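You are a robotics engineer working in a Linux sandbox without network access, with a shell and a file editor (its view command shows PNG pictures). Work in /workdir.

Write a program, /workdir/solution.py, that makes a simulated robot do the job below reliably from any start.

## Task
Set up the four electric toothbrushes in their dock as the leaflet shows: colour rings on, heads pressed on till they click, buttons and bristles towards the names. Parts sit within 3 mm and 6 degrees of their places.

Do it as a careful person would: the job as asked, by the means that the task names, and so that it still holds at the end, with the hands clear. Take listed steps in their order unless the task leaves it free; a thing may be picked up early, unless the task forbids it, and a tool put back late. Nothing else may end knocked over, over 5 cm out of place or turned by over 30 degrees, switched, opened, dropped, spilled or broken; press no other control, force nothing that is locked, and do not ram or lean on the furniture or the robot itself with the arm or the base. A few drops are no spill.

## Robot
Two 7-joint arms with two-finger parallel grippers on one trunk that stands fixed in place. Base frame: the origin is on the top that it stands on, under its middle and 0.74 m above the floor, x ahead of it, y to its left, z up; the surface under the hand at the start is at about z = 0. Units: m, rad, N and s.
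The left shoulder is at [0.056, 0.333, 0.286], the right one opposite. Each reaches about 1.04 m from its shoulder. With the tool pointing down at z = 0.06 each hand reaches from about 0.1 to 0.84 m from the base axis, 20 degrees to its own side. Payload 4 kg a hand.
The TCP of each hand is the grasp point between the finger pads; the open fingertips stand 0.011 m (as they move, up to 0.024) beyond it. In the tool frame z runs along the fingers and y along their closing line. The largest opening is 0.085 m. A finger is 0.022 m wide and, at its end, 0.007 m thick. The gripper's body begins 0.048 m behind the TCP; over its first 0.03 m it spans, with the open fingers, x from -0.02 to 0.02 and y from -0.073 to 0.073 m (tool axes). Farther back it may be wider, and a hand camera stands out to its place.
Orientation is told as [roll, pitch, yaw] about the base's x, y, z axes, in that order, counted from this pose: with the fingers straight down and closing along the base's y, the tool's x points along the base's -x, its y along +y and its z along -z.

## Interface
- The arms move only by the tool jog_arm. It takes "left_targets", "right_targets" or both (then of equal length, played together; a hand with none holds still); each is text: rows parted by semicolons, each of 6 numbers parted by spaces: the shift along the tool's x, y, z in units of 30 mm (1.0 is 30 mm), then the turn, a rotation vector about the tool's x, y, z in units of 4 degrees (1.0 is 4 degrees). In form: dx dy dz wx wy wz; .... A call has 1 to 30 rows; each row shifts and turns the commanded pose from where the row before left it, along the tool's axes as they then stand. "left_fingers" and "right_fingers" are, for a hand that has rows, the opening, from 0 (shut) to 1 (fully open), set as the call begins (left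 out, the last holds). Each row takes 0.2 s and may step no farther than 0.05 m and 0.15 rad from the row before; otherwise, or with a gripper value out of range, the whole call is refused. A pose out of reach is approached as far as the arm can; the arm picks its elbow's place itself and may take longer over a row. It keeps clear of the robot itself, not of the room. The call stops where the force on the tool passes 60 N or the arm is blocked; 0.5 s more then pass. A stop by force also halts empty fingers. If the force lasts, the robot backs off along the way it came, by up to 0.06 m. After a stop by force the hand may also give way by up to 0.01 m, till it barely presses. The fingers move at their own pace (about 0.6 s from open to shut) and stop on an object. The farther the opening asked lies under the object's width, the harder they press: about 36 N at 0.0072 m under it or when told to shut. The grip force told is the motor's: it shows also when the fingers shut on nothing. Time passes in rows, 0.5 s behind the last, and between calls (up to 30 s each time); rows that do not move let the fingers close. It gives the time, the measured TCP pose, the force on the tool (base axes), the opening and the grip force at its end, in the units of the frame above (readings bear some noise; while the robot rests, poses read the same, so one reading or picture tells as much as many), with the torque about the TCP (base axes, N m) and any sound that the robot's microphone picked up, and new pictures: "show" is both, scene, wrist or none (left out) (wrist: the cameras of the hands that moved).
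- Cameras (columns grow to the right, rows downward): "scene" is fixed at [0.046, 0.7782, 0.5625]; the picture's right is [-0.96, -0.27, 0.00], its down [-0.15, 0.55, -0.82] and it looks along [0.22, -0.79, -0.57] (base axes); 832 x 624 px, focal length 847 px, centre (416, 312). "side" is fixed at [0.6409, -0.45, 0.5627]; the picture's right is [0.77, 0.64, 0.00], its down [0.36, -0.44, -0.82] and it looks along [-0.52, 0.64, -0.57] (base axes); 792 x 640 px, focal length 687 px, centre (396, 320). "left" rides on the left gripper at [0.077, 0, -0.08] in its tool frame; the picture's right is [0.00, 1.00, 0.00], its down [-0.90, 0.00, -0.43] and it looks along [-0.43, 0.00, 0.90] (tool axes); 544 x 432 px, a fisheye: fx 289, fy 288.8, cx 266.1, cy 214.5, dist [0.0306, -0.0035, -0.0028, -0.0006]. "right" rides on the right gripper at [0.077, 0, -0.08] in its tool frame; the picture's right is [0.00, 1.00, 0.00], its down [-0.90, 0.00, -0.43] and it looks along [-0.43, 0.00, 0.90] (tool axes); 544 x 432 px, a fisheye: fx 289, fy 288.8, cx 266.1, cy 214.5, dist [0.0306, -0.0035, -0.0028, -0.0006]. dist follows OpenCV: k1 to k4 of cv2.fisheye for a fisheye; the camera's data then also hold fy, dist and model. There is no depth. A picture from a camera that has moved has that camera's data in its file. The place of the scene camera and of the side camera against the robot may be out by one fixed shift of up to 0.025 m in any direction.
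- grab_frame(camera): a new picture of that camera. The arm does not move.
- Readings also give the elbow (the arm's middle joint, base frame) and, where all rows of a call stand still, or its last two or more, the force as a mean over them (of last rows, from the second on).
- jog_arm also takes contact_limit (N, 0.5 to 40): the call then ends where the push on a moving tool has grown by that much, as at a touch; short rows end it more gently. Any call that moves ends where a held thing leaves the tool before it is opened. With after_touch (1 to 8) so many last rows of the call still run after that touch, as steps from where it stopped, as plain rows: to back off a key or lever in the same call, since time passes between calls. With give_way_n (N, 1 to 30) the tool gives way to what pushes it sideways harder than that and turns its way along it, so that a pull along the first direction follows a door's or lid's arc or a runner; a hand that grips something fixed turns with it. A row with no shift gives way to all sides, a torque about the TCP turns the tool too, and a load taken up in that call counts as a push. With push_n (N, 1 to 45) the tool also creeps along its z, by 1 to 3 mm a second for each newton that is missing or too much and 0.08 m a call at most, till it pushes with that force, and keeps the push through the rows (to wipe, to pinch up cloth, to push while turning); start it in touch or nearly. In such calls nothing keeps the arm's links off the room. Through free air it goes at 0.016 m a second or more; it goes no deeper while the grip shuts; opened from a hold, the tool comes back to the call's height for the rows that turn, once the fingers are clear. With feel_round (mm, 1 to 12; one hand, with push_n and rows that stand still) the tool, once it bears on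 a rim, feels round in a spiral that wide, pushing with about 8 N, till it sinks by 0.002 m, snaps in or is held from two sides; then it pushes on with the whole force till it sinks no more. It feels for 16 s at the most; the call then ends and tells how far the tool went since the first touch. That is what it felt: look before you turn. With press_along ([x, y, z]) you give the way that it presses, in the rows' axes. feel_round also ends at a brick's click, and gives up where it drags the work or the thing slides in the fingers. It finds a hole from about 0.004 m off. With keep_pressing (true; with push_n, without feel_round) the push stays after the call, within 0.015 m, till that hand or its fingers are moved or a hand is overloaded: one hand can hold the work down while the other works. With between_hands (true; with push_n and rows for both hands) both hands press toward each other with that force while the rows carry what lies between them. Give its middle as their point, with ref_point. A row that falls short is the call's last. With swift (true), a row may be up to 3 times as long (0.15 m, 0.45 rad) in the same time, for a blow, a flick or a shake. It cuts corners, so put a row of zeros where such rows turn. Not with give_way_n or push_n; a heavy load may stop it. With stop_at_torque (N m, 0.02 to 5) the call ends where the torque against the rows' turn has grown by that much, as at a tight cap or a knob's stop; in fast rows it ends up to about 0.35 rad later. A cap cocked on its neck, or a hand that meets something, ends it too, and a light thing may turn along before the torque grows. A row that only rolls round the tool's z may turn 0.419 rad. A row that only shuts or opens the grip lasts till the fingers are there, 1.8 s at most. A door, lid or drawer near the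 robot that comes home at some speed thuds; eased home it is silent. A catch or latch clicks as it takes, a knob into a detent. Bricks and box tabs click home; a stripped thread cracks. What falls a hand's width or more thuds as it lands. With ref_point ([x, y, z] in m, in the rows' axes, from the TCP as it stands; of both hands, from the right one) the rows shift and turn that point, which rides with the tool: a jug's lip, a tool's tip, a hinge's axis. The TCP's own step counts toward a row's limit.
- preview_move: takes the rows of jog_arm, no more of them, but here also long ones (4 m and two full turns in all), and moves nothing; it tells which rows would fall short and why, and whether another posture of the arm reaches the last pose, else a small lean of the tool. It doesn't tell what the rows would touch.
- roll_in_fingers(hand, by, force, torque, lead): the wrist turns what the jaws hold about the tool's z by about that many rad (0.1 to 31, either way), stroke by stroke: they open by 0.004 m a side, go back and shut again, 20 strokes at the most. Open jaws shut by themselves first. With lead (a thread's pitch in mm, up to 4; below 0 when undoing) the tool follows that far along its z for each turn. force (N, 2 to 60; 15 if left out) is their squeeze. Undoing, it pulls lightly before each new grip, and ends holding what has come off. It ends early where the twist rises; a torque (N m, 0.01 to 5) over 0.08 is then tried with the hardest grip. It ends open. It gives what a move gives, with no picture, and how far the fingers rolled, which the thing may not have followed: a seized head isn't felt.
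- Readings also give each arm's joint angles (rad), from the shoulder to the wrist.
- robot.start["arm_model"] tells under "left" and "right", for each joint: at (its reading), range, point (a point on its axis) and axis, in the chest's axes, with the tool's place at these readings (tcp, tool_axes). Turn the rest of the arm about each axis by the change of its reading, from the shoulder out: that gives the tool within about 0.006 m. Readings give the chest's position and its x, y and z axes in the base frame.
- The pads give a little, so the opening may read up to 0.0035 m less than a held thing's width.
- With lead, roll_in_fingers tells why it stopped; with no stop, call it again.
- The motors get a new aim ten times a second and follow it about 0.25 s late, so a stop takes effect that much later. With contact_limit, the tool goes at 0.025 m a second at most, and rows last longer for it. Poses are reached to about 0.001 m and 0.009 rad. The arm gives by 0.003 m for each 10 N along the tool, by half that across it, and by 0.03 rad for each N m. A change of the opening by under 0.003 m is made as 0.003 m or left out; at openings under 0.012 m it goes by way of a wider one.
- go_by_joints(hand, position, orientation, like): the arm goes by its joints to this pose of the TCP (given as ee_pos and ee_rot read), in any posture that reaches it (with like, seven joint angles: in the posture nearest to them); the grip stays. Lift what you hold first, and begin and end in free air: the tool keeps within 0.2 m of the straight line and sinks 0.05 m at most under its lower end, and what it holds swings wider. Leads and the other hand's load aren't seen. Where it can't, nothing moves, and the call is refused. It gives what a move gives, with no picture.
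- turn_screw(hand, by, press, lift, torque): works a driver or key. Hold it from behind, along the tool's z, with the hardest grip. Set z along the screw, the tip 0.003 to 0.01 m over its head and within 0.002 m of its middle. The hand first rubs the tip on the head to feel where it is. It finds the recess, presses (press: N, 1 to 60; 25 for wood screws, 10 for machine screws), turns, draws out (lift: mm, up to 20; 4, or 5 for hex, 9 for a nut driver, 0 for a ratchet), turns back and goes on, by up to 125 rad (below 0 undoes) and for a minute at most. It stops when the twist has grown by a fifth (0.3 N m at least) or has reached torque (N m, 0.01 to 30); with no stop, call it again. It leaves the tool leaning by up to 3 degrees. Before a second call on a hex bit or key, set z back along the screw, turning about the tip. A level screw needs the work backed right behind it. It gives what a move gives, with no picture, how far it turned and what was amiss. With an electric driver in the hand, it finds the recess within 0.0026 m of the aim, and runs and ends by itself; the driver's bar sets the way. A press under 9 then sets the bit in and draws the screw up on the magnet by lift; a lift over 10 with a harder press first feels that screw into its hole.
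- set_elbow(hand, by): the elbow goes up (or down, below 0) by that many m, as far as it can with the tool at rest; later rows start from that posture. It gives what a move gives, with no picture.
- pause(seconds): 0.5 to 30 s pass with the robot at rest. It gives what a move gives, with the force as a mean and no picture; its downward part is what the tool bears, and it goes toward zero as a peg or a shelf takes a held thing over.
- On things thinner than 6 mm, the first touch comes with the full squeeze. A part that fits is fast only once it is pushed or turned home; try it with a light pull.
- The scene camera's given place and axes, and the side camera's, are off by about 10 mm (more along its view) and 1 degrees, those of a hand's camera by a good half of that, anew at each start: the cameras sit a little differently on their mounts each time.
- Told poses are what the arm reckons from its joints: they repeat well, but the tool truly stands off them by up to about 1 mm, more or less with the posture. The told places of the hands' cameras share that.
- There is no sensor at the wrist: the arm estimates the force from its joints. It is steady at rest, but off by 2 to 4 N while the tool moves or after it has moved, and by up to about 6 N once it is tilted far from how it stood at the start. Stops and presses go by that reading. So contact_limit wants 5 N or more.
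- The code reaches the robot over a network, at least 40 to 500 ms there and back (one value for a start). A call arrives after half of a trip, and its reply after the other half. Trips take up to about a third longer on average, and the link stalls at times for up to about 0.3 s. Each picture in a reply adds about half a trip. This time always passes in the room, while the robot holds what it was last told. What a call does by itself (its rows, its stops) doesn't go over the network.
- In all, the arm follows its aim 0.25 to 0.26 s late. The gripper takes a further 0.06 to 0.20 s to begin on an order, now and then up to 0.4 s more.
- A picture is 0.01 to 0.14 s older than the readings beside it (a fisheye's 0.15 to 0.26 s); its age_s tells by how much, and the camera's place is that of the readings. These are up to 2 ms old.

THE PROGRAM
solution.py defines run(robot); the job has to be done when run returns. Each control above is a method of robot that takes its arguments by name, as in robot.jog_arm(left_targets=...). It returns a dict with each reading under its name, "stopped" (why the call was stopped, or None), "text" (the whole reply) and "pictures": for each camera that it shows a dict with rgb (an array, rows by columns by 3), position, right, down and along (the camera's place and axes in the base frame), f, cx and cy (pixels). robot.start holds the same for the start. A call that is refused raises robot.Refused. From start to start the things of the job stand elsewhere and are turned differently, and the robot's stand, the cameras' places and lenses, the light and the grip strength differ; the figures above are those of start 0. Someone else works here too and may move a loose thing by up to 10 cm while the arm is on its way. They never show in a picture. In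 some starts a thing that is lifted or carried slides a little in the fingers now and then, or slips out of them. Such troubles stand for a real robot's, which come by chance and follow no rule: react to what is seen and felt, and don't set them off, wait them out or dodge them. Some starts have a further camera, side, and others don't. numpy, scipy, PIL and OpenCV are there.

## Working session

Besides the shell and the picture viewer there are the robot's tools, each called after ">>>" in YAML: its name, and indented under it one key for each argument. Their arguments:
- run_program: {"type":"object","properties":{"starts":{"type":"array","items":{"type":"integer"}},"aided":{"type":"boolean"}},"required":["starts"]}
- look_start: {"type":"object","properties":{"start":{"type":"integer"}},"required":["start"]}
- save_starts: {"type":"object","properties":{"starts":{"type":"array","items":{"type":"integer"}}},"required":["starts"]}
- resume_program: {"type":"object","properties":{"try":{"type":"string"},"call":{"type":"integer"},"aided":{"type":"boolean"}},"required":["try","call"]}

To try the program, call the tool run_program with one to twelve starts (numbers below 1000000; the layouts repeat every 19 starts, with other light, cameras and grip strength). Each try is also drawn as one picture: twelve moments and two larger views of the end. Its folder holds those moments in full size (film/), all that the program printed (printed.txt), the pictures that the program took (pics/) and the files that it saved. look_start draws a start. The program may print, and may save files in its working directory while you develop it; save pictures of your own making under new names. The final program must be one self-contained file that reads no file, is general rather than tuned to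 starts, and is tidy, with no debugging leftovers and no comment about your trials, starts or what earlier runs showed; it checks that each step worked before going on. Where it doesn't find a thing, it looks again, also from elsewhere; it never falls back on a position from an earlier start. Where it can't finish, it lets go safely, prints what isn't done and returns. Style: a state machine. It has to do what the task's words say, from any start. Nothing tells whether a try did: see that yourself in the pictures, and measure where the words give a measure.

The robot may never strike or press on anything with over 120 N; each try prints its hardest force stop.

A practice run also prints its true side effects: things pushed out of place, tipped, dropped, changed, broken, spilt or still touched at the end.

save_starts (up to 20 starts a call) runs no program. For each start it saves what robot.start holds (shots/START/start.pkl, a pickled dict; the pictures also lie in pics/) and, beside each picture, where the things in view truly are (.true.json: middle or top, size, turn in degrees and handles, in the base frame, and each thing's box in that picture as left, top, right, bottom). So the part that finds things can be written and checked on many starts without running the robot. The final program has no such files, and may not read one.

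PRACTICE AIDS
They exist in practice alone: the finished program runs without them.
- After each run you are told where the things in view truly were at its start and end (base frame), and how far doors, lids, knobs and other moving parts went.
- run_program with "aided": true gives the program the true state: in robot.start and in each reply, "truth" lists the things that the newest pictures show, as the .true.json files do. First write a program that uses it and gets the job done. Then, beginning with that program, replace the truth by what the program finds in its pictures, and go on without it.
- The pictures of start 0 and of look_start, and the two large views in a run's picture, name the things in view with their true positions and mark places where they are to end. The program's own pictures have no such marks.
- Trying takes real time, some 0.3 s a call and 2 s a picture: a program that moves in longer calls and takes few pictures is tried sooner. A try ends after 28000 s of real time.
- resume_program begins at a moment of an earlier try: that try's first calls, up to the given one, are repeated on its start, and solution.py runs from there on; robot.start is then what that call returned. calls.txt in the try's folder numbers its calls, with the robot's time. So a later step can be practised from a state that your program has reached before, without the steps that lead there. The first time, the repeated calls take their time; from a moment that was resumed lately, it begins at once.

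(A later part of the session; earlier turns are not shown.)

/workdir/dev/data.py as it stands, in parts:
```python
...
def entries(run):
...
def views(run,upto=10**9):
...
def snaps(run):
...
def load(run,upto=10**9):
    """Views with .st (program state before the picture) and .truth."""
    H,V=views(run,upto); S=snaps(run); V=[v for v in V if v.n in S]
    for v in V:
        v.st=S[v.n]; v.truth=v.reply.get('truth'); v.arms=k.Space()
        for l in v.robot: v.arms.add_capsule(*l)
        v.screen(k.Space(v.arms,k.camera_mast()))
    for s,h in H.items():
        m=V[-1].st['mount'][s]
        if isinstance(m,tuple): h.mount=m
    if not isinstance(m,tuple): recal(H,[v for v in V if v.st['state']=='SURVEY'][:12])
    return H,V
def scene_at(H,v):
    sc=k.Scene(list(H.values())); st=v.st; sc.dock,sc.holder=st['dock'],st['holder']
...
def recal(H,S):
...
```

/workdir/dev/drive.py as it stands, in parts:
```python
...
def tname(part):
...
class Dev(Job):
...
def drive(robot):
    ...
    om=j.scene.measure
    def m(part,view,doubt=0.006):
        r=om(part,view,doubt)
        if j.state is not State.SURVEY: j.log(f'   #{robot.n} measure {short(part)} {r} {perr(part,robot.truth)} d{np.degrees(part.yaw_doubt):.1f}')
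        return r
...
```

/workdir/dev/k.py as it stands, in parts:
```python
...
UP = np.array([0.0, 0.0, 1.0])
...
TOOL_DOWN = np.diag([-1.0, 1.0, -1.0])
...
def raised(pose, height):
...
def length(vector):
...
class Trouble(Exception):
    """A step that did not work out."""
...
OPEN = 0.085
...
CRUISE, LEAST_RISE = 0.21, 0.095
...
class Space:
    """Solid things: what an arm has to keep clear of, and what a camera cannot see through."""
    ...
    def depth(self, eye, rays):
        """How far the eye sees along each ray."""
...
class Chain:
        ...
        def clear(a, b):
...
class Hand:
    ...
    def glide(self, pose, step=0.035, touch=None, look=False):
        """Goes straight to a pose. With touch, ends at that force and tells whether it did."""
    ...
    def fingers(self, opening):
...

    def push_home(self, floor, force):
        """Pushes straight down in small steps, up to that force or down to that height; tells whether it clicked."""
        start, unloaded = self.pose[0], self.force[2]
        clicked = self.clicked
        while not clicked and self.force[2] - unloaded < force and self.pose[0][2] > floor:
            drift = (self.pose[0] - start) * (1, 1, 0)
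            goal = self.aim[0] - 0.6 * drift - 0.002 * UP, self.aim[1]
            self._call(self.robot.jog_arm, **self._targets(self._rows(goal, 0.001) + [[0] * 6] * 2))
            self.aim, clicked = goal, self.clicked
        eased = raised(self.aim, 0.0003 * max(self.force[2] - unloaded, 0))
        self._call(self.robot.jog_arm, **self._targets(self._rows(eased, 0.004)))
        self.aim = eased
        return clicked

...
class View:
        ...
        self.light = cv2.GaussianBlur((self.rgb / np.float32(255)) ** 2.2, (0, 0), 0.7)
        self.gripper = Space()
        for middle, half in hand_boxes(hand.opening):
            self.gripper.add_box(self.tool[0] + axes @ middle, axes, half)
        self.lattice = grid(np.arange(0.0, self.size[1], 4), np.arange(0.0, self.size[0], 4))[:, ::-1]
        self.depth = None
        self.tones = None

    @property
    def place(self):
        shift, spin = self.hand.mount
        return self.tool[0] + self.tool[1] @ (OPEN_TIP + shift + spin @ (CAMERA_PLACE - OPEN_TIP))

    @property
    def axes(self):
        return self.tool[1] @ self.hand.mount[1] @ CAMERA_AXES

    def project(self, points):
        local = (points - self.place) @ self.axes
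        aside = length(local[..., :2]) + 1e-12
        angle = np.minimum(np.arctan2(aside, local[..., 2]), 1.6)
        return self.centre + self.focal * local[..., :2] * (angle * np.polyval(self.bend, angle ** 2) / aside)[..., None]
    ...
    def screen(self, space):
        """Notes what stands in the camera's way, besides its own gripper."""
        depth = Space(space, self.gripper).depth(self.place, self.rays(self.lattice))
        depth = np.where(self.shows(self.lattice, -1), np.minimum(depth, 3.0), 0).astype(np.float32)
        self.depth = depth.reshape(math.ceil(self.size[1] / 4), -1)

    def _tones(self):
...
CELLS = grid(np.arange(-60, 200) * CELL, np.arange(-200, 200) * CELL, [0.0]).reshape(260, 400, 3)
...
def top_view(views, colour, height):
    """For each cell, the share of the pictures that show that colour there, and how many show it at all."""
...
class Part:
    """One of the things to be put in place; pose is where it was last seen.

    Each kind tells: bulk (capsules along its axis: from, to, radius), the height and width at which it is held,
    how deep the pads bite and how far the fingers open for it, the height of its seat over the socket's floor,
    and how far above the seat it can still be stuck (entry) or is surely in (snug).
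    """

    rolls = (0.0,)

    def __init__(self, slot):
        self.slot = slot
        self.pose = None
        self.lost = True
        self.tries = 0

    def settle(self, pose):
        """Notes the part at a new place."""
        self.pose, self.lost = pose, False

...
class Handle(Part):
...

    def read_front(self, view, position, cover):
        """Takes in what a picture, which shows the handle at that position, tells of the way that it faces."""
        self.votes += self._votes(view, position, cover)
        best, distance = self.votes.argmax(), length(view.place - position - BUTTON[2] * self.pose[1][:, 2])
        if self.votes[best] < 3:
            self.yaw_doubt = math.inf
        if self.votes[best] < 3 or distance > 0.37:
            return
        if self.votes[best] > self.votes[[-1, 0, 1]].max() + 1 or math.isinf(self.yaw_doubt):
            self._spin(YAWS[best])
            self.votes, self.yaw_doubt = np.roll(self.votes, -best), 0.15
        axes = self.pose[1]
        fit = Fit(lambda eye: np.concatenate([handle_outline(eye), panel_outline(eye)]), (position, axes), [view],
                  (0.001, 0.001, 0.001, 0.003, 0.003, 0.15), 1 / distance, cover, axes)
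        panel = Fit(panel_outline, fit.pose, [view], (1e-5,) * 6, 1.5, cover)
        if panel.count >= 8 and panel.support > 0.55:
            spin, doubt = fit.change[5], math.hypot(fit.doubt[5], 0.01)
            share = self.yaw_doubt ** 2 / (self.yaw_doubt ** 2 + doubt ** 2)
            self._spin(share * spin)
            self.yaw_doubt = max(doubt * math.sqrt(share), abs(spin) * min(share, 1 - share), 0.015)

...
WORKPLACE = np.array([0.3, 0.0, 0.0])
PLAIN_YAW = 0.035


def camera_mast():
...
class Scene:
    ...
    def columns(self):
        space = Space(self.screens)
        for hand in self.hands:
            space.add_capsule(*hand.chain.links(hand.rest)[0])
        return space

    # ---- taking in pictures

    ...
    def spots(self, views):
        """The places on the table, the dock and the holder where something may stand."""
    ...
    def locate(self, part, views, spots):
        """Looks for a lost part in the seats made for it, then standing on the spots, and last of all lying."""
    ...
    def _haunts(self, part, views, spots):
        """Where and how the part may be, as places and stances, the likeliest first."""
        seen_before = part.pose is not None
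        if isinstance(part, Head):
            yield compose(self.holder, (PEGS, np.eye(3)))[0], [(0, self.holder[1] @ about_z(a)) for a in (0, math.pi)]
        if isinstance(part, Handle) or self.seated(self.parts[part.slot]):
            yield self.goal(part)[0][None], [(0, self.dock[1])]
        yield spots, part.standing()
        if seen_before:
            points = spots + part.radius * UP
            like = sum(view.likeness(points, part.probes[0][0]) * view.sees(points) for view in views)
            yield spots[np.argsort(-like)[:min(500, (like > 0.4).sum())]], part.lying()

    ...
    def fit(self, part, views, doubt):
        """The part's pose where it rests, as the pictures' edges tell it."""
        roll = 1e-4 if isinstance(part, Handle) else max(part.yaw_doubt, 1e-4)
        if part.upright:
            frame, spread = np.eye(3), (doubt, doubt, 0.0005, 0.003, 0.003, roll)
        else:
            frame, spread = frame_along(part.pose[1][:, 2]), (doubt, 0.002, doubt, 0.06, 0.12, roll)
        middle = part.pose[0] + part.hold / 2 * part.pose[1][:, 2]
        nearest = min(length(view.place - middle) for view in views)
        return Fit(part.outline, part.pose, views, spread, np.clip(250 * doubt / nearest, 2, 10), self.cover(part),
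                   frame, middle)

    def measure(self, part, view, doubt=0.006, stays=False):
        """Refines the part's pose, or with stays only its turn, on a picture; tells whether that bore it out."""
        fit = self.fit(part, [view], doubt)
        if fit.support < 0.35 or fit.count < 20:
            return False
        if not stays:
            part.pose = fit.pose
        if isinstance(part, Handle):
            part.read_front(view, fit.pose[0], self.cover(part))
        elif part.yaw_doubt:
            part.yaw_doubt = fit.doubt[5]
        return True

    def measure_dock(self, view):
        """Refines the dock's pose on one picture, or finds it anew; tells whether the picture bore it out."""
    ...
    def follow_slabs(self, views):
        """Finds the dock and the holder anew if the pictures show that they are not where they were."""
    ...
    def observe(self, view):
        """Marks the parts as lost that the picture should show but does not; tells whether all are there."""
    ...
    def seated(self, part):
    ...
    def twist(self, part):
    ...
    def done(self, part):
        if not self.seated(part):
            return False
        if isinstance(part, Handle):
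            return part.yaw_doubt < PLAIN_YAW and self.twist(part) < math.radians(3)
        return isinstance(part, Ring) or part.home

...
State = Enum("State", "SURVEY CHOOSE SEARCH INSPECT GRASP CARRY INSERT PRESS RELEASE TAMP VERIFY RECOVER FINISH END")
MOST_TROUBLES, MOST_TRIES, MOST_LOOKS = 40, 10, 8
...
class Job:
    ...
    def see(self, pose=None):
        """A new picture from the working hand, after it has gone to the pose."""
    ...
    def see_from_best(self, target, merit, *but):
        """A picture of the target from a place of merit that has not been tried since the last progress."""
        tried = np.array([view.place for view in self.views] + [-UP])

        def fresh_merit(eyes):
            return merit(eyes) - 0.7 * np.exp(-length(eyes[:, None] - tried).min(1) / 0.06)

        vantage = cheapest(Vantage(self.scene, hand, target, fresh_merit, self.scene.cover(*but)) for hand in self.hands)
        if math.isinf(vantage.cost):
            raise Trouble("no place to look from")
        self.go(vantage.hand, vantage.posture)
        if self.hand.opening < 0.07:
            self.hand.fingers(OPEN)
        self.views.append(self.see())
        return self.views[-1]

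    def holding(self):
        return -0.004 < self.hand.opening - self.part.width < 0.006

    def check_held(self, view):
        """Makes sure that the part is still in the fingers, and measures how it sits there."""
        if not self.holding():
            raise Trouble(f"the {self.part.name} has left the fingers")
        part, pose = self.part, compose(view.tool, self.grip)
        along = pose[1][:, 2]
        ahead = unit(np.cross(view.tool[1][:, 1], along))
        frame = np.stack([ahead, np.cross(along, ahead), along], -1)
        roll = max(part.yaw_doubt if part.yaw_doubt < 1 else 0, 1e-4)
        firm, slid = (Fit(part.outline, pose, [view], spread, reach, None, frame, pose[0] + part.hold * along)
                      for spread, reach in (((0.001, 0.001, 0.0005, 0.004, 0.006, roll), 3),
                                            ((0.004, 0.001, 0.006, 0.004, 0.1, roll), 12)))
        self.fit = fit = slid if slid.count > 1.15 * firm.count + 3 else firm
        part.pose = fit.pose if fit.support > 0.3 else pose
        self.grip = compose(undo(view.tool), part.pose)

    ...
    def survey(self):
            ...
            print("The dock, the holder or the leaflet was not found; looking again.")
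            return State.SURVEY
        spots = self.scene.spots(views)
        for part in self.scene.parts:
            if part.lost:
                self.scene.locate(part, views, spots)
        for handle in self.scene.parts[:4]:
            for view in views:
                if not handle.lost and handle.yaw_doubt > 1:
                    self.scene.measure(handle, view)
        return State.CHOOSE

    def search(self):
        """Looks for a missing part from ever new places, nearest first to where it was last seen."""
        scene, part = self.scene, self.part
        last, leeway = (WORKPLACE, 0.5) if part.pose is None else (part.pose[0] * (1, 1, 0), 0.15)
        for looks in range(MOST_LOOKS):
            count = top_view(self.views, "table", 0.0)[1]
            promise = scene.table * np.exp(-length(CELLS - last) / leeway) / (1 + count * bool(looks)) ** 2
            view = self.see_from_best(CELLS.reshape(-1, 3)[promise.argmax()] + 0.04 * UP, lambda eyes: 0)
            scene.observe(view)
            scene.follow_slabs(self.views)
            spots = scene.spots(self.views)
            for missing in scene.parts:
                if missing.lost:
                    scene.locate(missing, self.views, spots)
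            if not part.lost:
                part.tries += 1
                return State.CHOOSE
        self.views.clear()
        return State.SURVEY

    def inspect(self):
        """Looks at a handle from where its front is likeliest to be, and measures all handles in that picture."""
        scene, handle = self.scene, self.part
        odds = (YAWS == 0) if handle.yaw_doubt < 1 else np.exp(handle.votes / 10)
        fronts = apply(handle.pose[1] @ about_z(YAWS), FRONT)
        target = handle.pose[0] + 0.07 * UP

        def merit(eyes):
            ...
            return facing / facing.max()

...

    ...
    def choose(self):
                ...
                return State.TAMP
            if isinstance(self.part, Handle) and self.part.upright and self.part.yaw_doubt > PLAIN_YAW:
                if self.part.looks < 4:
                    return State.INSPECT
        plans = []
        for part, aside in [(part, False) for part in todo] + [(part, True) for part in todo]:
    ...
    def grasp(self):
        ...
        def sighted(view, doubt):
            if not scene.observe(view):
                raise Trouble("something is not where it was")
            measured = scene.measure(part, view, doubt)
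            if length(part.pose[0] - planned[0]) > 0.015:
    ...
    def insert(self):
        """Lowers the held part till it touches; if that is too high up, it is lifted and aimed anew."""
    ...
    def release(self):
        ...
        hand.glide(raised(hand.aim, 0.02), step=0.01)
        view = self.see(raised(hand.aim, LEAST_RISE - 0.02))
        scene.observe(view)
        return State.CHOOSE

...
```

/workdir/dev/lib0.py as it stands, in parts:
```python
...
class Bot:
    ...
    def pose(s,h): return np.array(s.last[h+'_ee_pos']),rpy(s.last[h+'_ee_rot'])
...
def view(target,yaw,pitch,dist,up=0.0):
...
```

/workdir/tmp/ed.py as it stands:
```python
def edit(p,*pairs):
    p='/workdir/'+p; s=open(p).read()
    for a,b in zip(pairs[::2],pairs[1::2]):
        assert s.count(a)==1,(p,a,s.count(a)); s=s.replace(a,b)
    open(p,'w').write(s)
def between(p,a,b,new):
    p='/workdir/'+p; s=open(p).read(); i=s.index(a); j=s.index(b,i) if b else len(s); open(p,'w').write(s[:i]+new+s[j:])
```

View /workdir/tmp/a.png

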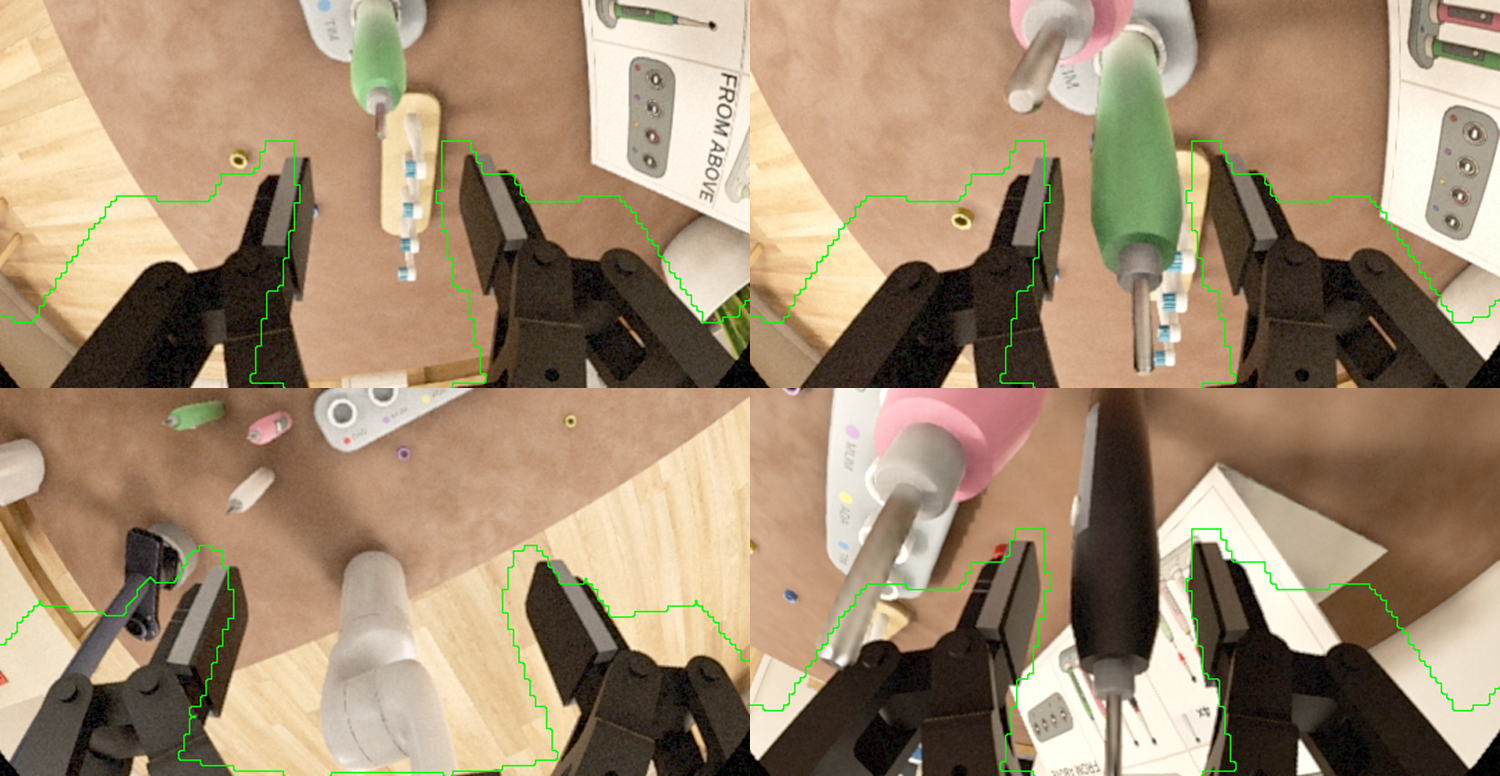

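```bash
cd /workdir; python3 - <<'E'
import sys; sys.path.insert(0,'tmp')
from ed import *
edit('dev/data.py','''recal(H,[v for v in V if v.st['state']=='SURVEY'][:12])
''','''recal(H,[v for v in V if v.st['state']=='SURVEY'][:12])
    for v in V: v.screen(k.Space(v.arms,k.camera_mast())); v.tones=None
''')
edit('src/d_view.py','''        self.depth = depth.reshape(math.ceil(self.size[1] / 4), -1)
''','''        self.depth = cv2.erode(depth.reshape(math.ceil(self.size[1] / 4), -1), np.ones((3, 3)))
''')
edit('src/h_scene.py','''& ~tall
''','''& ~tall & (length(CELLS - WORKPLACE) < 0.6)
''','''PLAIN_YAW = 0.035
''','''MOST_INSPECTIONS = 5
''','''        seen_before = part.pose is not None
        if isinstance(part, Head):
''','''        last = part.pose
        if last:
            yield last[0][None], [(0, last[1])]
        if isinstance(part, Head):
''','if seen_before:','if last:','''            return part.yaw_doubt < PLAIN_YAW and self.twist(part) < math.radians(3)
''','''            return not part.worth_a_look and part.yaw_doubt < 1 and self.twist(part) < math.radians(3.5)
''','''MOST_INSPECTIONS = 5
''','')
edit('src/g_parts.py','''    def read_front(''','''    @property
    def worth_a_look(self):
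        return self.upright and self.yaw_doubt > math.radians(2) and self.looks < 5

    def read_front(''','''    rolls = (0.0,)

    def __init__''','''    rolls = (0.0,)
    worth_a_look = False

    def __init__''')
edit('src/i_job.py','''            if isinstance(self.part, Handle) and self.part.upright and self.part.yaw_doubt > PLAIN_YAW:
                if self.part.looks < 4:
                    return State.INSPECT
''','''            if self.part.worth_a_look:
                return State.INSPECT
''','''                if not handle.lost and handle.yaw_doubt > 1:
                    self.scene.measure(handle, view)
''','''                if not handle.lost:
                    self.scene.measure(handle, view, 0.003, stays=True)
''','''        for hand in self.hands:
            if hand.pose[0][2] < 0.305:
                hand.glide(raised(hand.pose, 0.31 - hand.pose[0][2]))
''','''        for hand in self.hands:
            if hand.pose[0][2] < 0.305:
                hand.glide(raised(hand.pose, 0.31 - hand.pose[0][2]))
            hand.open_wide()
''','''        if self.hand.opening < 0.07:
            self.hand.fingers(OPEN)
''','''        self.hand.open_wide()
''','''        scene.observe(view)
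        if scene.seated(handle):
            scene.measure_dock(view)
        for each in scene.parts[:4]:
            if not each.lost:
                scene.measure(each, view, 0.008)
''','''        self.all_there(view)
        if scene.seated(handle):
            scene.measure_dock(view)
        for each in scene.parts[:4]:
            if not each.lost:
                scene.measure(each, view, stays=True)
''','''    def holding(self):''','''    def all_there(self, view):
        """Tells whether the picture shows the parts where they were; if not, older pictures no longer count."""
        if self.scene.observe(view):
            return True
        self.views = [view]
        return False

    def holding(self):''','''            if not scene.observe(view):
                raise Trouble("something is not where it was")
            measured''','''            if not self.all_there(view):
                raise Trouble("something is not where it was")
            measured''','''        scene.observe(view)
        if not plan.aside:''','''        self.all_there(view)
        if not plan.aside:''','''        view = self.see(raised(hand.aim, LEAST_RISE - 0.02))
        scene.observe(view)
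''','''        self.all_there(self.see(raised(hand.aim, LEAST_RISE - 0.02)))
''','''        if not scene.observe(view):
            raise Trouble("something is not where it was")
        scene.measure(scene''','''        if not self.all_there(view):
            raise Trouble("something is not where it was")
        scene.measure(scene''','''        scene.observe(view)
        return State.FINISH if not any(part.lost for part in scene.parts) else State.CHOOSE
''','''        return State.FINISH if self.all_there(view) else State.CHOOSE
''')
between('src/i_job.py','    def search(self)','    def inspect(','''    def search(self):
        """Looks for a missing part, nearest first to where it was last seen, till a second look bears out a find."""
        scene, part = self.scene, self.part
        part.tries += 1
        last, leeway = (WORKPLACE, 0.5) if part.pose is None else (part.pose[0] * (1, 1, 0), 0.15)
        for looks in range(MOST_LOOKS):
            count = top_view(self.views, "table", 0.0)[1]
            promise = scene.table * np.exp(-length(CELLS - last) / leeway) / (1 + count * bool(looks)) ** 2
            suspected = not part.lost
            target = part.middle if suspected else CELLS.reshape(-1, 3)[promise.argmax()] + 0.04 * UP
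            part.lost = True
            self.all_there(self.see_from_best(target, lambda eyes: 0))
            scene.follow_slabs(self.views)
            scene.locate(part, self.views, scene.spots(self.views))
            if suspected and not part.lost and length(part.middle - target) < 0.03:
                return State.CHOOSE
        part.lost = True
        self.views.clear()
        return State.SURVEY

''')
edit('src/g_parts.py','''    @property
    def upright(self):''','''    @property
    def middle(self):
        return self.pose[0] + self.hold / 2 * self.pose[1][:, 2]

    @property
    def upright(self):''')
edit('src/h_scene.py','''        middle = part.pose[0] + part.hold / 2 * part.pose[1][:, 2]
        nearest = min(length(view.place - middle) for view in views)
''','''        nearest = min(length(view.place - part.middle) for view in views)
''','frame, middle)','frame, part.middle)')
edit('src/c_hand.py','''    def push_home(''','''    def open_wide(self):
        if self.opening < OPEN - 0.001:
            self.fingers(OPEN)

    def push_home(''')
edit('src/i_job.py','''        roll = max(part.yaw_doubt if part.yaw_doubt < 1 else 0, 1e-4)
''','''        roll = part.yaw_doubt if isinstance(part, Head) else 1e-4
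''')
edit('dev/drive.py','def m(part,view,doubt=0.006):\n        r=om(part,view,doubt)','def m(part,view,doubt=0.006,stays=False):\n        r=om(part,view,doubt,stays)','if j.state is not State.SURVEY:','if not stays:')
E
cat src/*.py > dev/k.py; python3 -c "
import sys; sys.path.insert(0,'dev'); import drive"
```

```text
(no output)
```

>>> run_program:
  starts: [9,2,1]
  aided: true

```text
start 9: the program ran to its end; ended at 723 s after 310 calls; force stops 0; side effects: none; picture: runs/013_start9/film.png
truly, at the start (base frame, m): toothbrush dock middle [0.318, -0.093, 0.017], turned 30.0 degrees; black toothbrush handle middle [0.114, 0.137, 0.085], turned -86.0 degrees; red brush ring middle [0.163, -0.258, 0.004], turned 88.0 degrees; white toothbrush handle middle [0.328, 0.15, 0.085], turned -119.0 degrees; purple brush ring middle [0.224, 0.109, 0.004], turned 168.0 degrees; pink toothbrush handle middle [0.107, 0.082, 0.085], turned -26.0 degrees; yellow brush ring middle [0.4, -0.225, 0.004], turned 132.0 degrees; green toothbrush handle middle [0.224, 0.205, 0.085], turned -106.0 degrees; blue brush ring middle [0.352, -0.308, 0.004], turned -89.0 degrees; fresh brush head middle [0.288, -0.241, 0.05], turned -89.0 degrees; fresh brush head middle [0.289, -0.281, 0.05], turned -89.0 degrees; fresh brush head middle [0.289, -0.321, 0.05], turned -89.0 degrees; fresh brush head middle [0.29, -0.361, 0.05], turned -89.0 degrees; leaflet middle [0.582, -0.132, 0.133], turned -86.0 degrees; snake plant middle [0.645, -0.59, 0.25], turned -90.0 degrees; tenth socket switch middle [0.809, -0.485, 0.287], turned to 7.0 degrees (shut -7.0, open 7.0)
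truly, at the end (base frame, m): toothbrush dock middle [0.318, -0.093, 0.017], turned 30.0 degrees; black toothbrush handle middle [0.235, -0.131, 0.105], turned 29.0 degrees; red brush ring middle [0.243, -0.275, 0.004], turned 86.0 degrees; white toothbrush handle middle [0.288, -0.102, 0.105], turned 31.0 degrees; purple brush ring middle [0.288, -0.101, 0.164], turned -133.0 degrees; pink toothbrush handle middle [0.34, -0.072, 0.105], turned 30.0 degrees; yellow brush ring middle [0.34, -0.072, 0.164], turned 132.0 degrees; green toothbrush handle middle [0.392, -0.041, 0.105], turned 29.0 degrees; blue brush ring middle [0.392, -0.04, 0.164], turned -73.0 degrees; fresh brush head middle [0.288, -0.241, 0.05], turned -89.0 degrees; fresh brush head middle [0.289, -0.281, 0.05], turned -89.0 degrees; fresh brush head middle [0.289, -0.321, 0.05], turned -89.0 degrees; fresh brush head middle [0.29, -0.361, 0.05], turned -89.0 degrees
truly, parts that move: tenth socket switch turns from -7 (shut) to 7 (open) degrees: 7 at the start, 7 to 7 on the way, 7 at the end; ninth socket switch turns from -7 (shut) to 7 (open) degrees: -7 at the start, -7 to -7 on the way, -7 at the end
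#128 Trouble in GRASP: something is not where it was
#140 Trouble in GRASP: the red ring is not plain to see
#152 Trouble in GRASP: the red ring is not plain to see
#164 Trouble in GRASP: the red ring is not plain to see
#176 Trouble in GRASP: the red ring is not plain to see
#222 Trouble in INSERT: the purple ring does not go in
Not done: red ring, head of the black brush, head of the white brush, head of the pink brush, head of the green brush
643s cpu 39 calls 310

start 2: the program ran to its end; ended at 271 s after 118 calls; force stops 0; side effects: none; picture: runs/013_start2/film.png
truly, at the start (base frame, m): toothbrush dock middle [0.35, -0.286, 0.017], turned -45.0 degrees; black toothbrush handle middle [0.327, -0.13, 0.085], turned -29.0 degrees; red brush ring middle [0.434, -0.241, 0.004], turned 143.0 degrees; white toothbrush handle middle [0.172, -0.132, 0.085], turned -83.0 degrees; purple brush ring middle [0.26, -0.313, 0.004], turned -149.0 degrees; pink toothbrush handle middle [0.257, -0.138, 0.085], turned 25.0 degrees; yellow brush ring middle [0.381, -0.539, 0.004], turned -177.0 degrees; green toothbrush handle middle [0.247, -0.04, 0.085], turned -73.0 degrees; blue brush ring middle [0.469, -0.562, 0.004], turned -111.0 degrees; fresh brush head middle [0.495, -0.414, 0.05], turned -59.0 degrees; fresh brush head middle [0.515, -0.448, 0.05], turned -59.0 degrees; fresh brush head middle [0.536, -0.483, 0.05], turned -59.0 degrees; fresh brush head middle [0.556, -0.517, 0.05], turned -59.0 degrees; leaflet middle [0.604, -0.154, 0.133], turned -42.0 degrees; brush head holder middle [0.527, -0.465, 0.014], turned -59.0 degrees
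truly, at the end (base frame, m): toothbrush dock middle [0.35, -0.286, 0.017], turned -45.0 degrees; black toothbrush handle middle [0.293, -0.216, 0.105], turned -44.0 degrees; red brush ring middle [0.434, -0.241, 0.004], turned 143.0 degrees; white toothbrush handle middle [0.202, -0.222, 0.012], turned -9.0 degrees; purple brush ring middle [0.26, -0.313, 0.004], turned -149.0 degrees; pink toothbrush handle middle [0.376, -0.302, 0.105], turned -44.0 degrees; yellow brush ring middle [0.381, -0.539, 0.004], turned -177.0 degrees; green toothbrush handle middle [0.42, -0.345, 0.105], turned -42.0 degrees; blue brush ring middle [0.469, -0.562, 0.004], turned -111.0 degrees; fresh brush head middle [0.495, -0.414, 0.05], turned -59.0 degrees; fresh brush head middle [0.515, -0.448, 0.05], turned -59.0 degrees; fresh brush head middle [0.536, -0.483, 0.05], turned -59.0 degrees; fresh brush head middle [0.556, -0.517, 0.05], turned -59.0 degrees
#61 Trouble in GRASP: stopped in row 7 (left hand): the held thing left the tool; the commanded pose is now the measured one
Not done: black handle, white handle, pink handle, green handle, red ring, purple ring, yellow ring, blue ring, head of the black brush, head of the white brush, head of the pink brush, head of the green brush
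242s cpu 24 calls 118

start 1: the program ran to its end; ended at 1250 s after 552 calls; force stops 0; side effects: none; picture: runs/013_start1/film.png
truly, at the start (base frame, m): toothbrush dock middle [0.18, 0.149, 0.017], turned -171.0 degrees; black toothbrush handle middle [0.122, 0.25, 0.085], turned -93.0 degrees; red brush ring middle [0.352, -0.232, 0.004], turned 35.0 degrees; white toothbrush handle middle [0.279, 0.266, 0.085], turned -104.0 degrees; purple brush ring middle [0.163, -0.034, 0.004], turned 107.0 degrees; pink toothbrush handle middle [0.206, 0.303, 0.085], turned -52.0 degrees; yellow brush ring middle [0.151, -0.298, 0.004], turned 59.0 degrees; green toothbrush handle middle [0.188, 0.407, 0.085], turned -72.0 degrees; blue brush ring middle [0.171, 0.004, 0.004], turned -53.0 degrees; fresh brush head middle [0.226, -0.08, 0.05], turned -84.0 degrees; fresh brush head middle [0.231, -0.12, 0.05], turned -84.0 degrees; fresh brush head middle [0.235, -0.16, 0.05], turned -84.0 degrees; fresh brush head middle [0.239, -0.2, 0.05], turned -84.0 degrees; leaflet middle [0.534, 0.027, 0.133], turned -72.0 degrees; snake plant middle [0.645, -0.44, 0.25], turned -90.0 degrees; brush head holder middle [0.235, -0.14, 0.014], turned -84.0 degrees
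truly, at the end (base frame, m): toothbrush dock middle [0.18, 0.149, 0.017], turned -171.0 degrees; black toothbrush handle middle [0.271, 0.155, 0.105], turned -172.0 degrees; red brush ring middle [0.271, 0.155, 0.164], turned 122.0 degrees; white toothbrush handle middle [0.211, 0.146, 0.105], turned -171.0 degrees; purple brush ring middle [0.211, 0.146, 0.164], turned 176.0 degrees; pink toothbrush handle middle [0.151, 0.138, 0.105], turned -171.0 degrees; yellow brush ring middle [0.151, 0.138, 0.164], turned 21.0 degrees; green toothbrush handle middle [0.092, 0.128, 0.105], turned -172.0 degrees; blue brush ring middle [0.092, 0.128, 0.164], turned -44.0 degrees; fresh brush head middle [0.211, 0.148, 0.206], turned -171.0 degrees; fresh brush head middle [0.27, 0.157, 0.207], turned -171.0 degrees; fresh brush head middle [0.151, 0.14, 0.206], turned -171.0 degrees; fresh brush head middle [0.092, 0.13, 0.207], turned -172.0 degrees
#168 Trouble in CARRY: stopped (right hand): the held thing left the tool; the commanded pose is now the measured one
#259 Trouble in INSERT: the purple ring does not go in
#288 Trouble in INSERT: the purple ring does not go in
#304 Trouble in GRASP: the purple ring is not plain to see
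All four toothbrushes are set up.
1307s cpu 51 calls 552
```

```bash
cd /workdir; grep -v CHOOSE runs/013_start9/log.txt | sed -n '/RELEASE Ha3/,$p' | cut -c1-170 | sed 's/Ha0(.*Ri0/Ri0/; s/Ri1(.*He3([^)]*)//' | head -100
```

```text
#114-117 RELEASE Ha3 (1,-0,0,1°) [4s cpu0.1]
#117-120 INSPECT Ha0 Ha0(1,0,-0,0°)d1.4 Ha1(0,1,0,-1°)d1.4 Ha2(1,1,0,-1°)d1.4 Ha3(1,-0,0,-1°)d1.5 [9s cpu0.6]
   #126 measure Ri0 True (1,-0,-0) d0.0
#120-128 GRASP Ri0 TROUBLE something is not where it was
#128-130 RECOVER Ri0  [2s cpu0.0]
#130-135 SEARCH Ri0 Ri0(0,-0,0) Ri1(-0,-0,-0) Ri2(1,-2,1) Ri3(1,1,-0) He0(1,-0,1,0°) He1(1,-0,1,2°) He2(1,-0,
   #138 measure Ri0 True (0,-1,0) d0.0
   #140 measure Ri0 False (0,-1,0) d0.0
#135-140 GRASP Ri0 TROUBLE the red ring is not plain to see
#140-142 RECOVER Ri0  [2s cpu0.0]
#142-147 SEARCH Ri0 Ri0(0,-0,0) Ri1(-0,-0,-0) Ri2(1,-2,1) Ri3(1,1,-0) He0(1,-0,1,0°) He1(1,-0,1,2°) He2(1,-0,
   #150 measure Ri0 True (0,-1,0) d0.0
   #152 measure Ri0 False (0,-1,0) d0.0
#147-152 GRASP Ri0 TROUBLE the red ring is not plain to see
#152-154 RECOVER Ri0  [2s cpu0.0]
#154-159 SEARCH Ri0 Ri0(0,-0,0) Ri1(-0,-0,-0) Ri2(1,-2,1) Ri3(1,1,-0) He0(1,-0,1,0°) He1(1,-0,1,2°) He2(1,-0,
   #162 measure Ri0 True (0,-1,0) d0.0
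   #164 measure Ri0 False (0,-1,0) d0.0
#159-164 GRASP Ri0 TROUBLE the red ring is not plain to see
#164-166 RECOVER Ri0  [3s cpu0.0]
#166-171 SEARCH Ri0 Ri0(-0,0,-0) Ri1(-0,-0,-0) Ri2(1,-2,1) Ri3(1,1,-0) He0(1,-0,1,0°) He1(1,-0,1,2°) He2(1,-0
   #174 measure Ri0 True (0,-1,-0) d0.0
   #176 measure Ri0 False (0,-1,-0) d0.0
#171-176 GRASP Ri0 TROUBLE the red ring is not plain to see
#176-178 RECOVER Ri0  [2s cpu0.0]
#178-183 SEARCH Ri0 Ri0(0,0,-0) Ri1(-0,-0,-0) Ri2(1,-2,1) Ri3(1,1,-0) He0(1,-0,1,0°) He1(1,-0,1,2°) He2(1,-0,
   #186 measure Ri1 True (-0,-1,-0) d0.0
   #188 measure Ri1 True (-0,-1,-0) d0.0
   #191 measure Ri1 True (-0,-0,-0) d0.0
   #195 held (-0,-0,0) sup 0.61 n34 grip [ 7.7 -0.  26.2]
#183-195 GRASP Ri1  [19s cpu0.4]
#195-196 CARRY Ri1  [6s cpu0.0]
   #197 held (2,2,3) sup 0.60 n37 grip [10.4 -0.1 22.5]
   #197 measure Ha1 True (-0,1,0,-1°) d1.4
   #199 held (3,3,2,tilt10) sup 0.57 n33 grip [10.5 -0.1 22.3]
   #199 measure Ha1 True (-1,0,-0,-1°) d1.4
   #203 held (3,3,2,tilt9) sup 0.60 n35 grip [10.6 -0.1 22.3]
   #203 measure Ha1 True (-0,0,-0,-1°) d1.4
   #207 held (3,3,3,tilt9) sup 0.59 n34 grip [10.6 -0.1 22.2]
   #207 measure Ha1 True (-1,0,-0,-1°) d1.4
   #211 held (3,3,3,tilt3) sup 0.74 n43 grip [10.6 -0.1 22.2]
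   #211 measure Ha1 True (-1,-0,-1,-1°) d1.4
   #215 held (2,3,3,tilt3) sup 0.81 n48 grip [10.5 -0.1 22.1]
   #215 measure Ha1 True (-1,0,-1,-1°) d1.4
   #219 held (3,3,2,tilt2) sup 0.84 n49 grip [10.5 -0.1 22.1]
   #219 measure Ha1 True (-1,-0,-1,-1°) d1.4
#196-222 INSERT Ri1 TROUBLE the purple ring does not go in
#222-224 RECOVER Ri1  [2s cpu0.0]
#224-225 CARRY Ri1  [3s cpu0.1]
   #226 held (4,1,2,tilt2) sup 0.83 n48 grip [10.6  0.  22.2]
   #228 held (4,1,3,tilt2) sup 0.79 n46 grip [10.6  0.  22.1]
#225-230 INSERT Ri1 gap 2.6 F [ 0.7 -0.9  1.5] [11s cpu0.3]
#230-233 RELEASE Ri1 (5,1,0) [3s cpu0.1]
   #236 measure Ri1 True (0,-0,-0) d0.0
   #238 measure Ri1 True (0,-1,-0) d0.0
   #241 measure Ri1 True (-0,-0,-0) d0.0
   #245 held (-1,-1,2) sup 0.61 n33 grip [ 2.1 -0.1 23. ]
#233-245 GRASP Ri1  [18s cpu0.4]
#245-246 CARRY Ri1  [3s cpu0.1]
   #247 held (-1,-1,2,tilt5) sup 0.69 n37 grip [ 2.  -0.1 23. ]
   #247 measure Ha1 True (0,0,-1,-0°) d1.2
   #249 held (-1,-1,2,tilt5) sup 0.63 n33 grip [ 2.1  0.2 23. ]
   #249 measure Ha1 True (1,1,-1,-0°) d0.9
   #253 held (-1,-2,2,tilt4) sup 0.70 n38 grip [ 2.  0. 23.]
   #253 measure Ha1 True (0,0,-1,-0°) d0.9
   #257 held (-1,-1,2,tilt4) sup 0.69 n37 grip [ 2.1  0.1 23. ]
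   #257 measure Ha1 True (1,1,-1,-0°) d0.9
#246-259 INSERT Ri1 gap 2.1 F [-1.2 -0.2  1.4] [31s cpu0.8]
#259-262 RELEASE Ri1 (1,-0,0) [4s cpu0.1]
   #265 measure Ri2 True (-1,-0,0) d0.0
   #267 measure Ri2 True (-0,-0,0) d0.0
   #270 measure Ri2 True (-0,-0,0) d0.0
   #274 held (0,-0,-0) sup 0.48 n25 grip [ 1.   0.1 25.9]
#262-274 GRASP Ri2  [20s cpu0.4]
#274-275 CARRY Ri2  [3s cpu0.1]
   #276 held (-0,-0,1) sup 0.58 n28 grip [ 0.7  0.4 25.9]
   #276 measure Ha2 True (0,-0,0,-1°) d1.4
   #278 held (1,1,2) sup 0.67 n34 grip [ 2.5  0.  23.9]
   #278 measure Ha2 True (1,0,0,-1°) d1.4
   #282 held (1,1,1,tilt5) sup 0.65 n31 grip [ 2.6  0.3 23.9]
   #282 measure Ha2 True (0,0,0,-1°) d1.4
#275-284 INSERT Ri2 gap 2.4 F [-0.2  0.8  0.7] [23s cpu0.6]
#284-287 RELEASE Ri2 (0,0,0) [4s cpu0.1]
   #290 measure Ri3 True (-0,-0,-0) d0.0
   #292 measure Ri3 True (0,0,-0) d0.0
   #295 measure Ri3 True (0,-0,-0) d0.0
   #299 held (0,-0,-0) sup 0.69 n38 grip [ 7.4 -0.1 26.2]
#287-299 GRASP Ri3  [22s cpu0.4]
#299-300 CARRY Ri3  [4s cpu0.0]
   #301 held (-1,-0,1) sup 0.67 n37 grip [ 7.6 -0.1 26.1]
   #301 measure Ha3 True (-0,-0,0,-1°) d1.5
   #303 held (-1,-1,-0) sup 0.56 n31 grip [ 7.7 -0.2 26. ]
   #303 measure Ha3 True (0,-0,-0,-1°) d1.5
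#300-305 INSERT Ri3 gap -0.2 F [-1.4  1.4  1.5] [11s cpu0.4]
#305-308 RELEASE Ri3 (0,-1,0) [4s cpu0.1]
#308-310 FINISH He3  [4s cpu0.0]
```

```bash
cd /workdir; grep -v CHOOSE runs/013_start2/log.txt | sed -n '/TROUBLE/,$p' | cut -c1-110 | head -60;  grep  CHOOSE runs/013_start2/log.txt | tail -3
```

```text
#49-61 GRASP Ha1 TROUBLE stopped in row 7 (left hand): the held thing left the tool; the commanded pose is now
#61-63 RECOVER Ha1  [2s cpu0.0]
#63-70 SEARCH Ha1 Ha0(-0,0,-0,-1°) Ha1(-0,-7,0,-89°,tilt91) Ha2(1,1,-0,-0°) Ha3(1,1,-0,1°) Ri0(1,3,-0) Ri1(2,2
   #73 measure Ha2 True (-0,1,-0,-0°) d1.2
   #75 measure Ha2 True (-0,1,-0,-0°) d1.0
   #78 measure Ha2 True (-1,1,-0,-1°) d0.9
   #82 held (-0,-0,-0,-1°) sup 0.82 n84 grip [-28.3  -0.6 124.6]
#70-82 GRASP Ha2  [16s cpu0.4]
#82-83 CARRY Ha2  [5s cpu0.1]
   #84 held (0,1,-1,-0°) sup 0.75 n77 grip [-28.   -0.7 124.6]
   #86 held (-1,2,-1,-0°) sup 0.80 n82 grip [-27.8  -0.6 124.7]
#83-88 INSERT Ha2 gap -0.1 F [ 0.3  1.1 -1.1] [9s cpu0.2]
#88-91 RELEASE Ha2 (1,1,-0,-1°) [3s cpu0.1]
   #97 measure Ha3 True (1,0,-0,1°) d1.6
   #99 measure Ha3 True (1,0,0,1°) d1.6
   #102 measure Ha3 True (1,-0,1,1°) d1.6
   #106 held (1,-1,1,1°) sup 0.72 n76 grip [ -1.8   1.4 128. ]
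#91-106 GRASP Ha3  [20s cpu0.5]
#106-108 CARRY Ha3  [6s cpu0.2]
   #109 held (2,-1,0,1°) sup 0.83 n88 grip [ -1.8   1.9 127.8]
   #111 held (0,1,1,-3°) sup 0.79 n86 grip [  4.    1.7 129.5]
#108-113 INSERT Ha3 gap 1.5 F [-1.4  0.1 -0.5] [9s cpu0.2]
#113-116 RELEASE Ha3 (1,1,-0,-3°) [3s cpu0.1]
#116-118 FINISH Ha1  [4s cpu0.0]
#70-70 CHOOSE Ha2 left cost 1.4 pitch 15 rise 0.21 aside False [1s cpu0.9]
#91-91 CHOOSE Ha3 right cost 1.7 pitch 0 rise 0.21 aside False [1s cpu0.8]
#116-116 CHOOSE Ha1  [0s cpu0.1]
```

```bash
cd /workdir; cat > tmp/u12.py <<'E'
from old import *
import drive
np.set_printoptions(precision=1,suppress=True,linewidth=200)
for run in sys.argv[1:]:
    E=entries(run); S=snaps(run); last=None; o=''
    for n,name,kw,r in E:
        if isinstance(r,dict) and r.get('stopped') and 'asked' not in r['stopped']: o+=f' STOP#{n} {name} z{[r[s+"_ee_pos"][2] for s in ("left","right")]}'
        if n not in S or S[n]['held'] is None or not isinstance(r,dict): continue
        i=S[n]['held']; side=[c for c in r['pictures'] if c in('left','right')][0]
        P=np.array(r[side+'_ee_pos']); A=Rotation.from_euler('xyz',r[side+'_ee_rot']).as_matrix()@TOOL_DOWN
        nm=drive.tname((Handle,Ring,Head)[i//4](i%4)); c=[t for t in r['truth'] if t['name']==nm]
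        if not c: continue
        t=min(c,key=lambda t:length(np.array(t['centre'])-P)); d=(t['centre']-P)@A*1000
        if i!=last: o+=f'\n{i} pitch{np.degrees(np.arccos(-A[2,2])):.0f} '; prev=None
        if prev is None or length(d-prev)>1.5 or abs(t['tilt']-pt)>2: o+=f' #{n}({d[0]:.0f},{d[1]:.0f},{d[2]:.0f},t{t["tilt"]})'; prev=d; pt=t['tilt']
        last=i
    print(run,o)
E
python3 tmp/u12.py 013_start9 013_start2 013_start1 012_start9 012_start2
```

```text
013_start9 
0 pitch15  #45(-8,1,42,t1)
1 pitch0  #66(1,0,44,t0)
2 pitch0  #87(1,1,44,t0)
3 pitch0  #108(-0,0,43,t0)
5 pitch15  #195(7,-0,23,t0) #199(6,0,23,t10) #211(7,-0,23,t3) #245(0,-0,22,t0) #247(1,0,21,t5)
6 pitch0  #274(0,-0,23,t0) #282(1,0,22,t5)
7 pitch15  #299(7,-0,23,t0)
013_start2 
0 pitch15  #40(-6,0,42,t0) STOP#61 jog_arm z[0.3366, 0.9786]
1 pitch15  #61(16,0,337,t91)
2 pitch15  #82(-7,-0,43,t0)
3 pitch0  #106(-0,0,43,t1) #111(1,0,46,t1)
013_start1 
0 pitch30  #53(12,1,39,t0)
1 pitch15  #75(-5,-1,42,t0) #79(-6,0,42,t0)
2 pitch15  #96(-7,-0,43,t0) #100(-8,1,42,t1)
3 pitch30  #118(-13,-1,41,t1) #121(-14,-0,40,t1)
1 pitch0  #143(-0,-1,43,t0)
4 pitch15  #167(6,-1,22,t0) STOP#168 go_by_joints z[0.9786, 0.265] #187(1,-0,21,t180) #191(1,-0,22,t176)
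0 pitch0  #208(1,0,42,t0)
5 pitch15  #232(8,-0,22,t0) #234(8,0,24,t0) #236(9,0,24,t9) #248(9,-0,25,t5) #285(8,-0,24,t1) #323(-1,0,22,t0) #325(-1,-0,24,t2)
6 pitch30  #355(10,-0,25,t0)
7 pitch0  #379(-1,-0,22,t0)
8 pitch15  #400(5,-1,45,t1)
2 pitch0  #429(1,-1,43,t0)
9 pitch15  #458(-6,0,47,t1) #462(-6,-1,46,t1)
10 pitch15  #489(-6,0,46,t0) #493(-6,-1,46,t0)
11 pitch0  #526(-1,-0,48,t0)
012_start9 
0 pitch15  #48(9,-0,41,t0)
1 pitch1  #69(3,-0,43,t0)
2 pitch0  #97(2,1,45,t0)
3 pitch0  #118(3,1,44,t0)
012_start2 
0 pitch15  #40(6,-0,42,t1)
1 pitch15  #61(-7,-0,45,t0)
2 pitch15  #82(-7,0,44,t0)
3 pitch0  #106(1,-1,45,t1)
1 pitch15  #130(7,-0,42,t1)
2 pitch0  #198(2,-1,43,t2) STOP#227 jog_arm z[0.9788, 0.2888]
3 pitch1  #227(5,0,184,t1)
```

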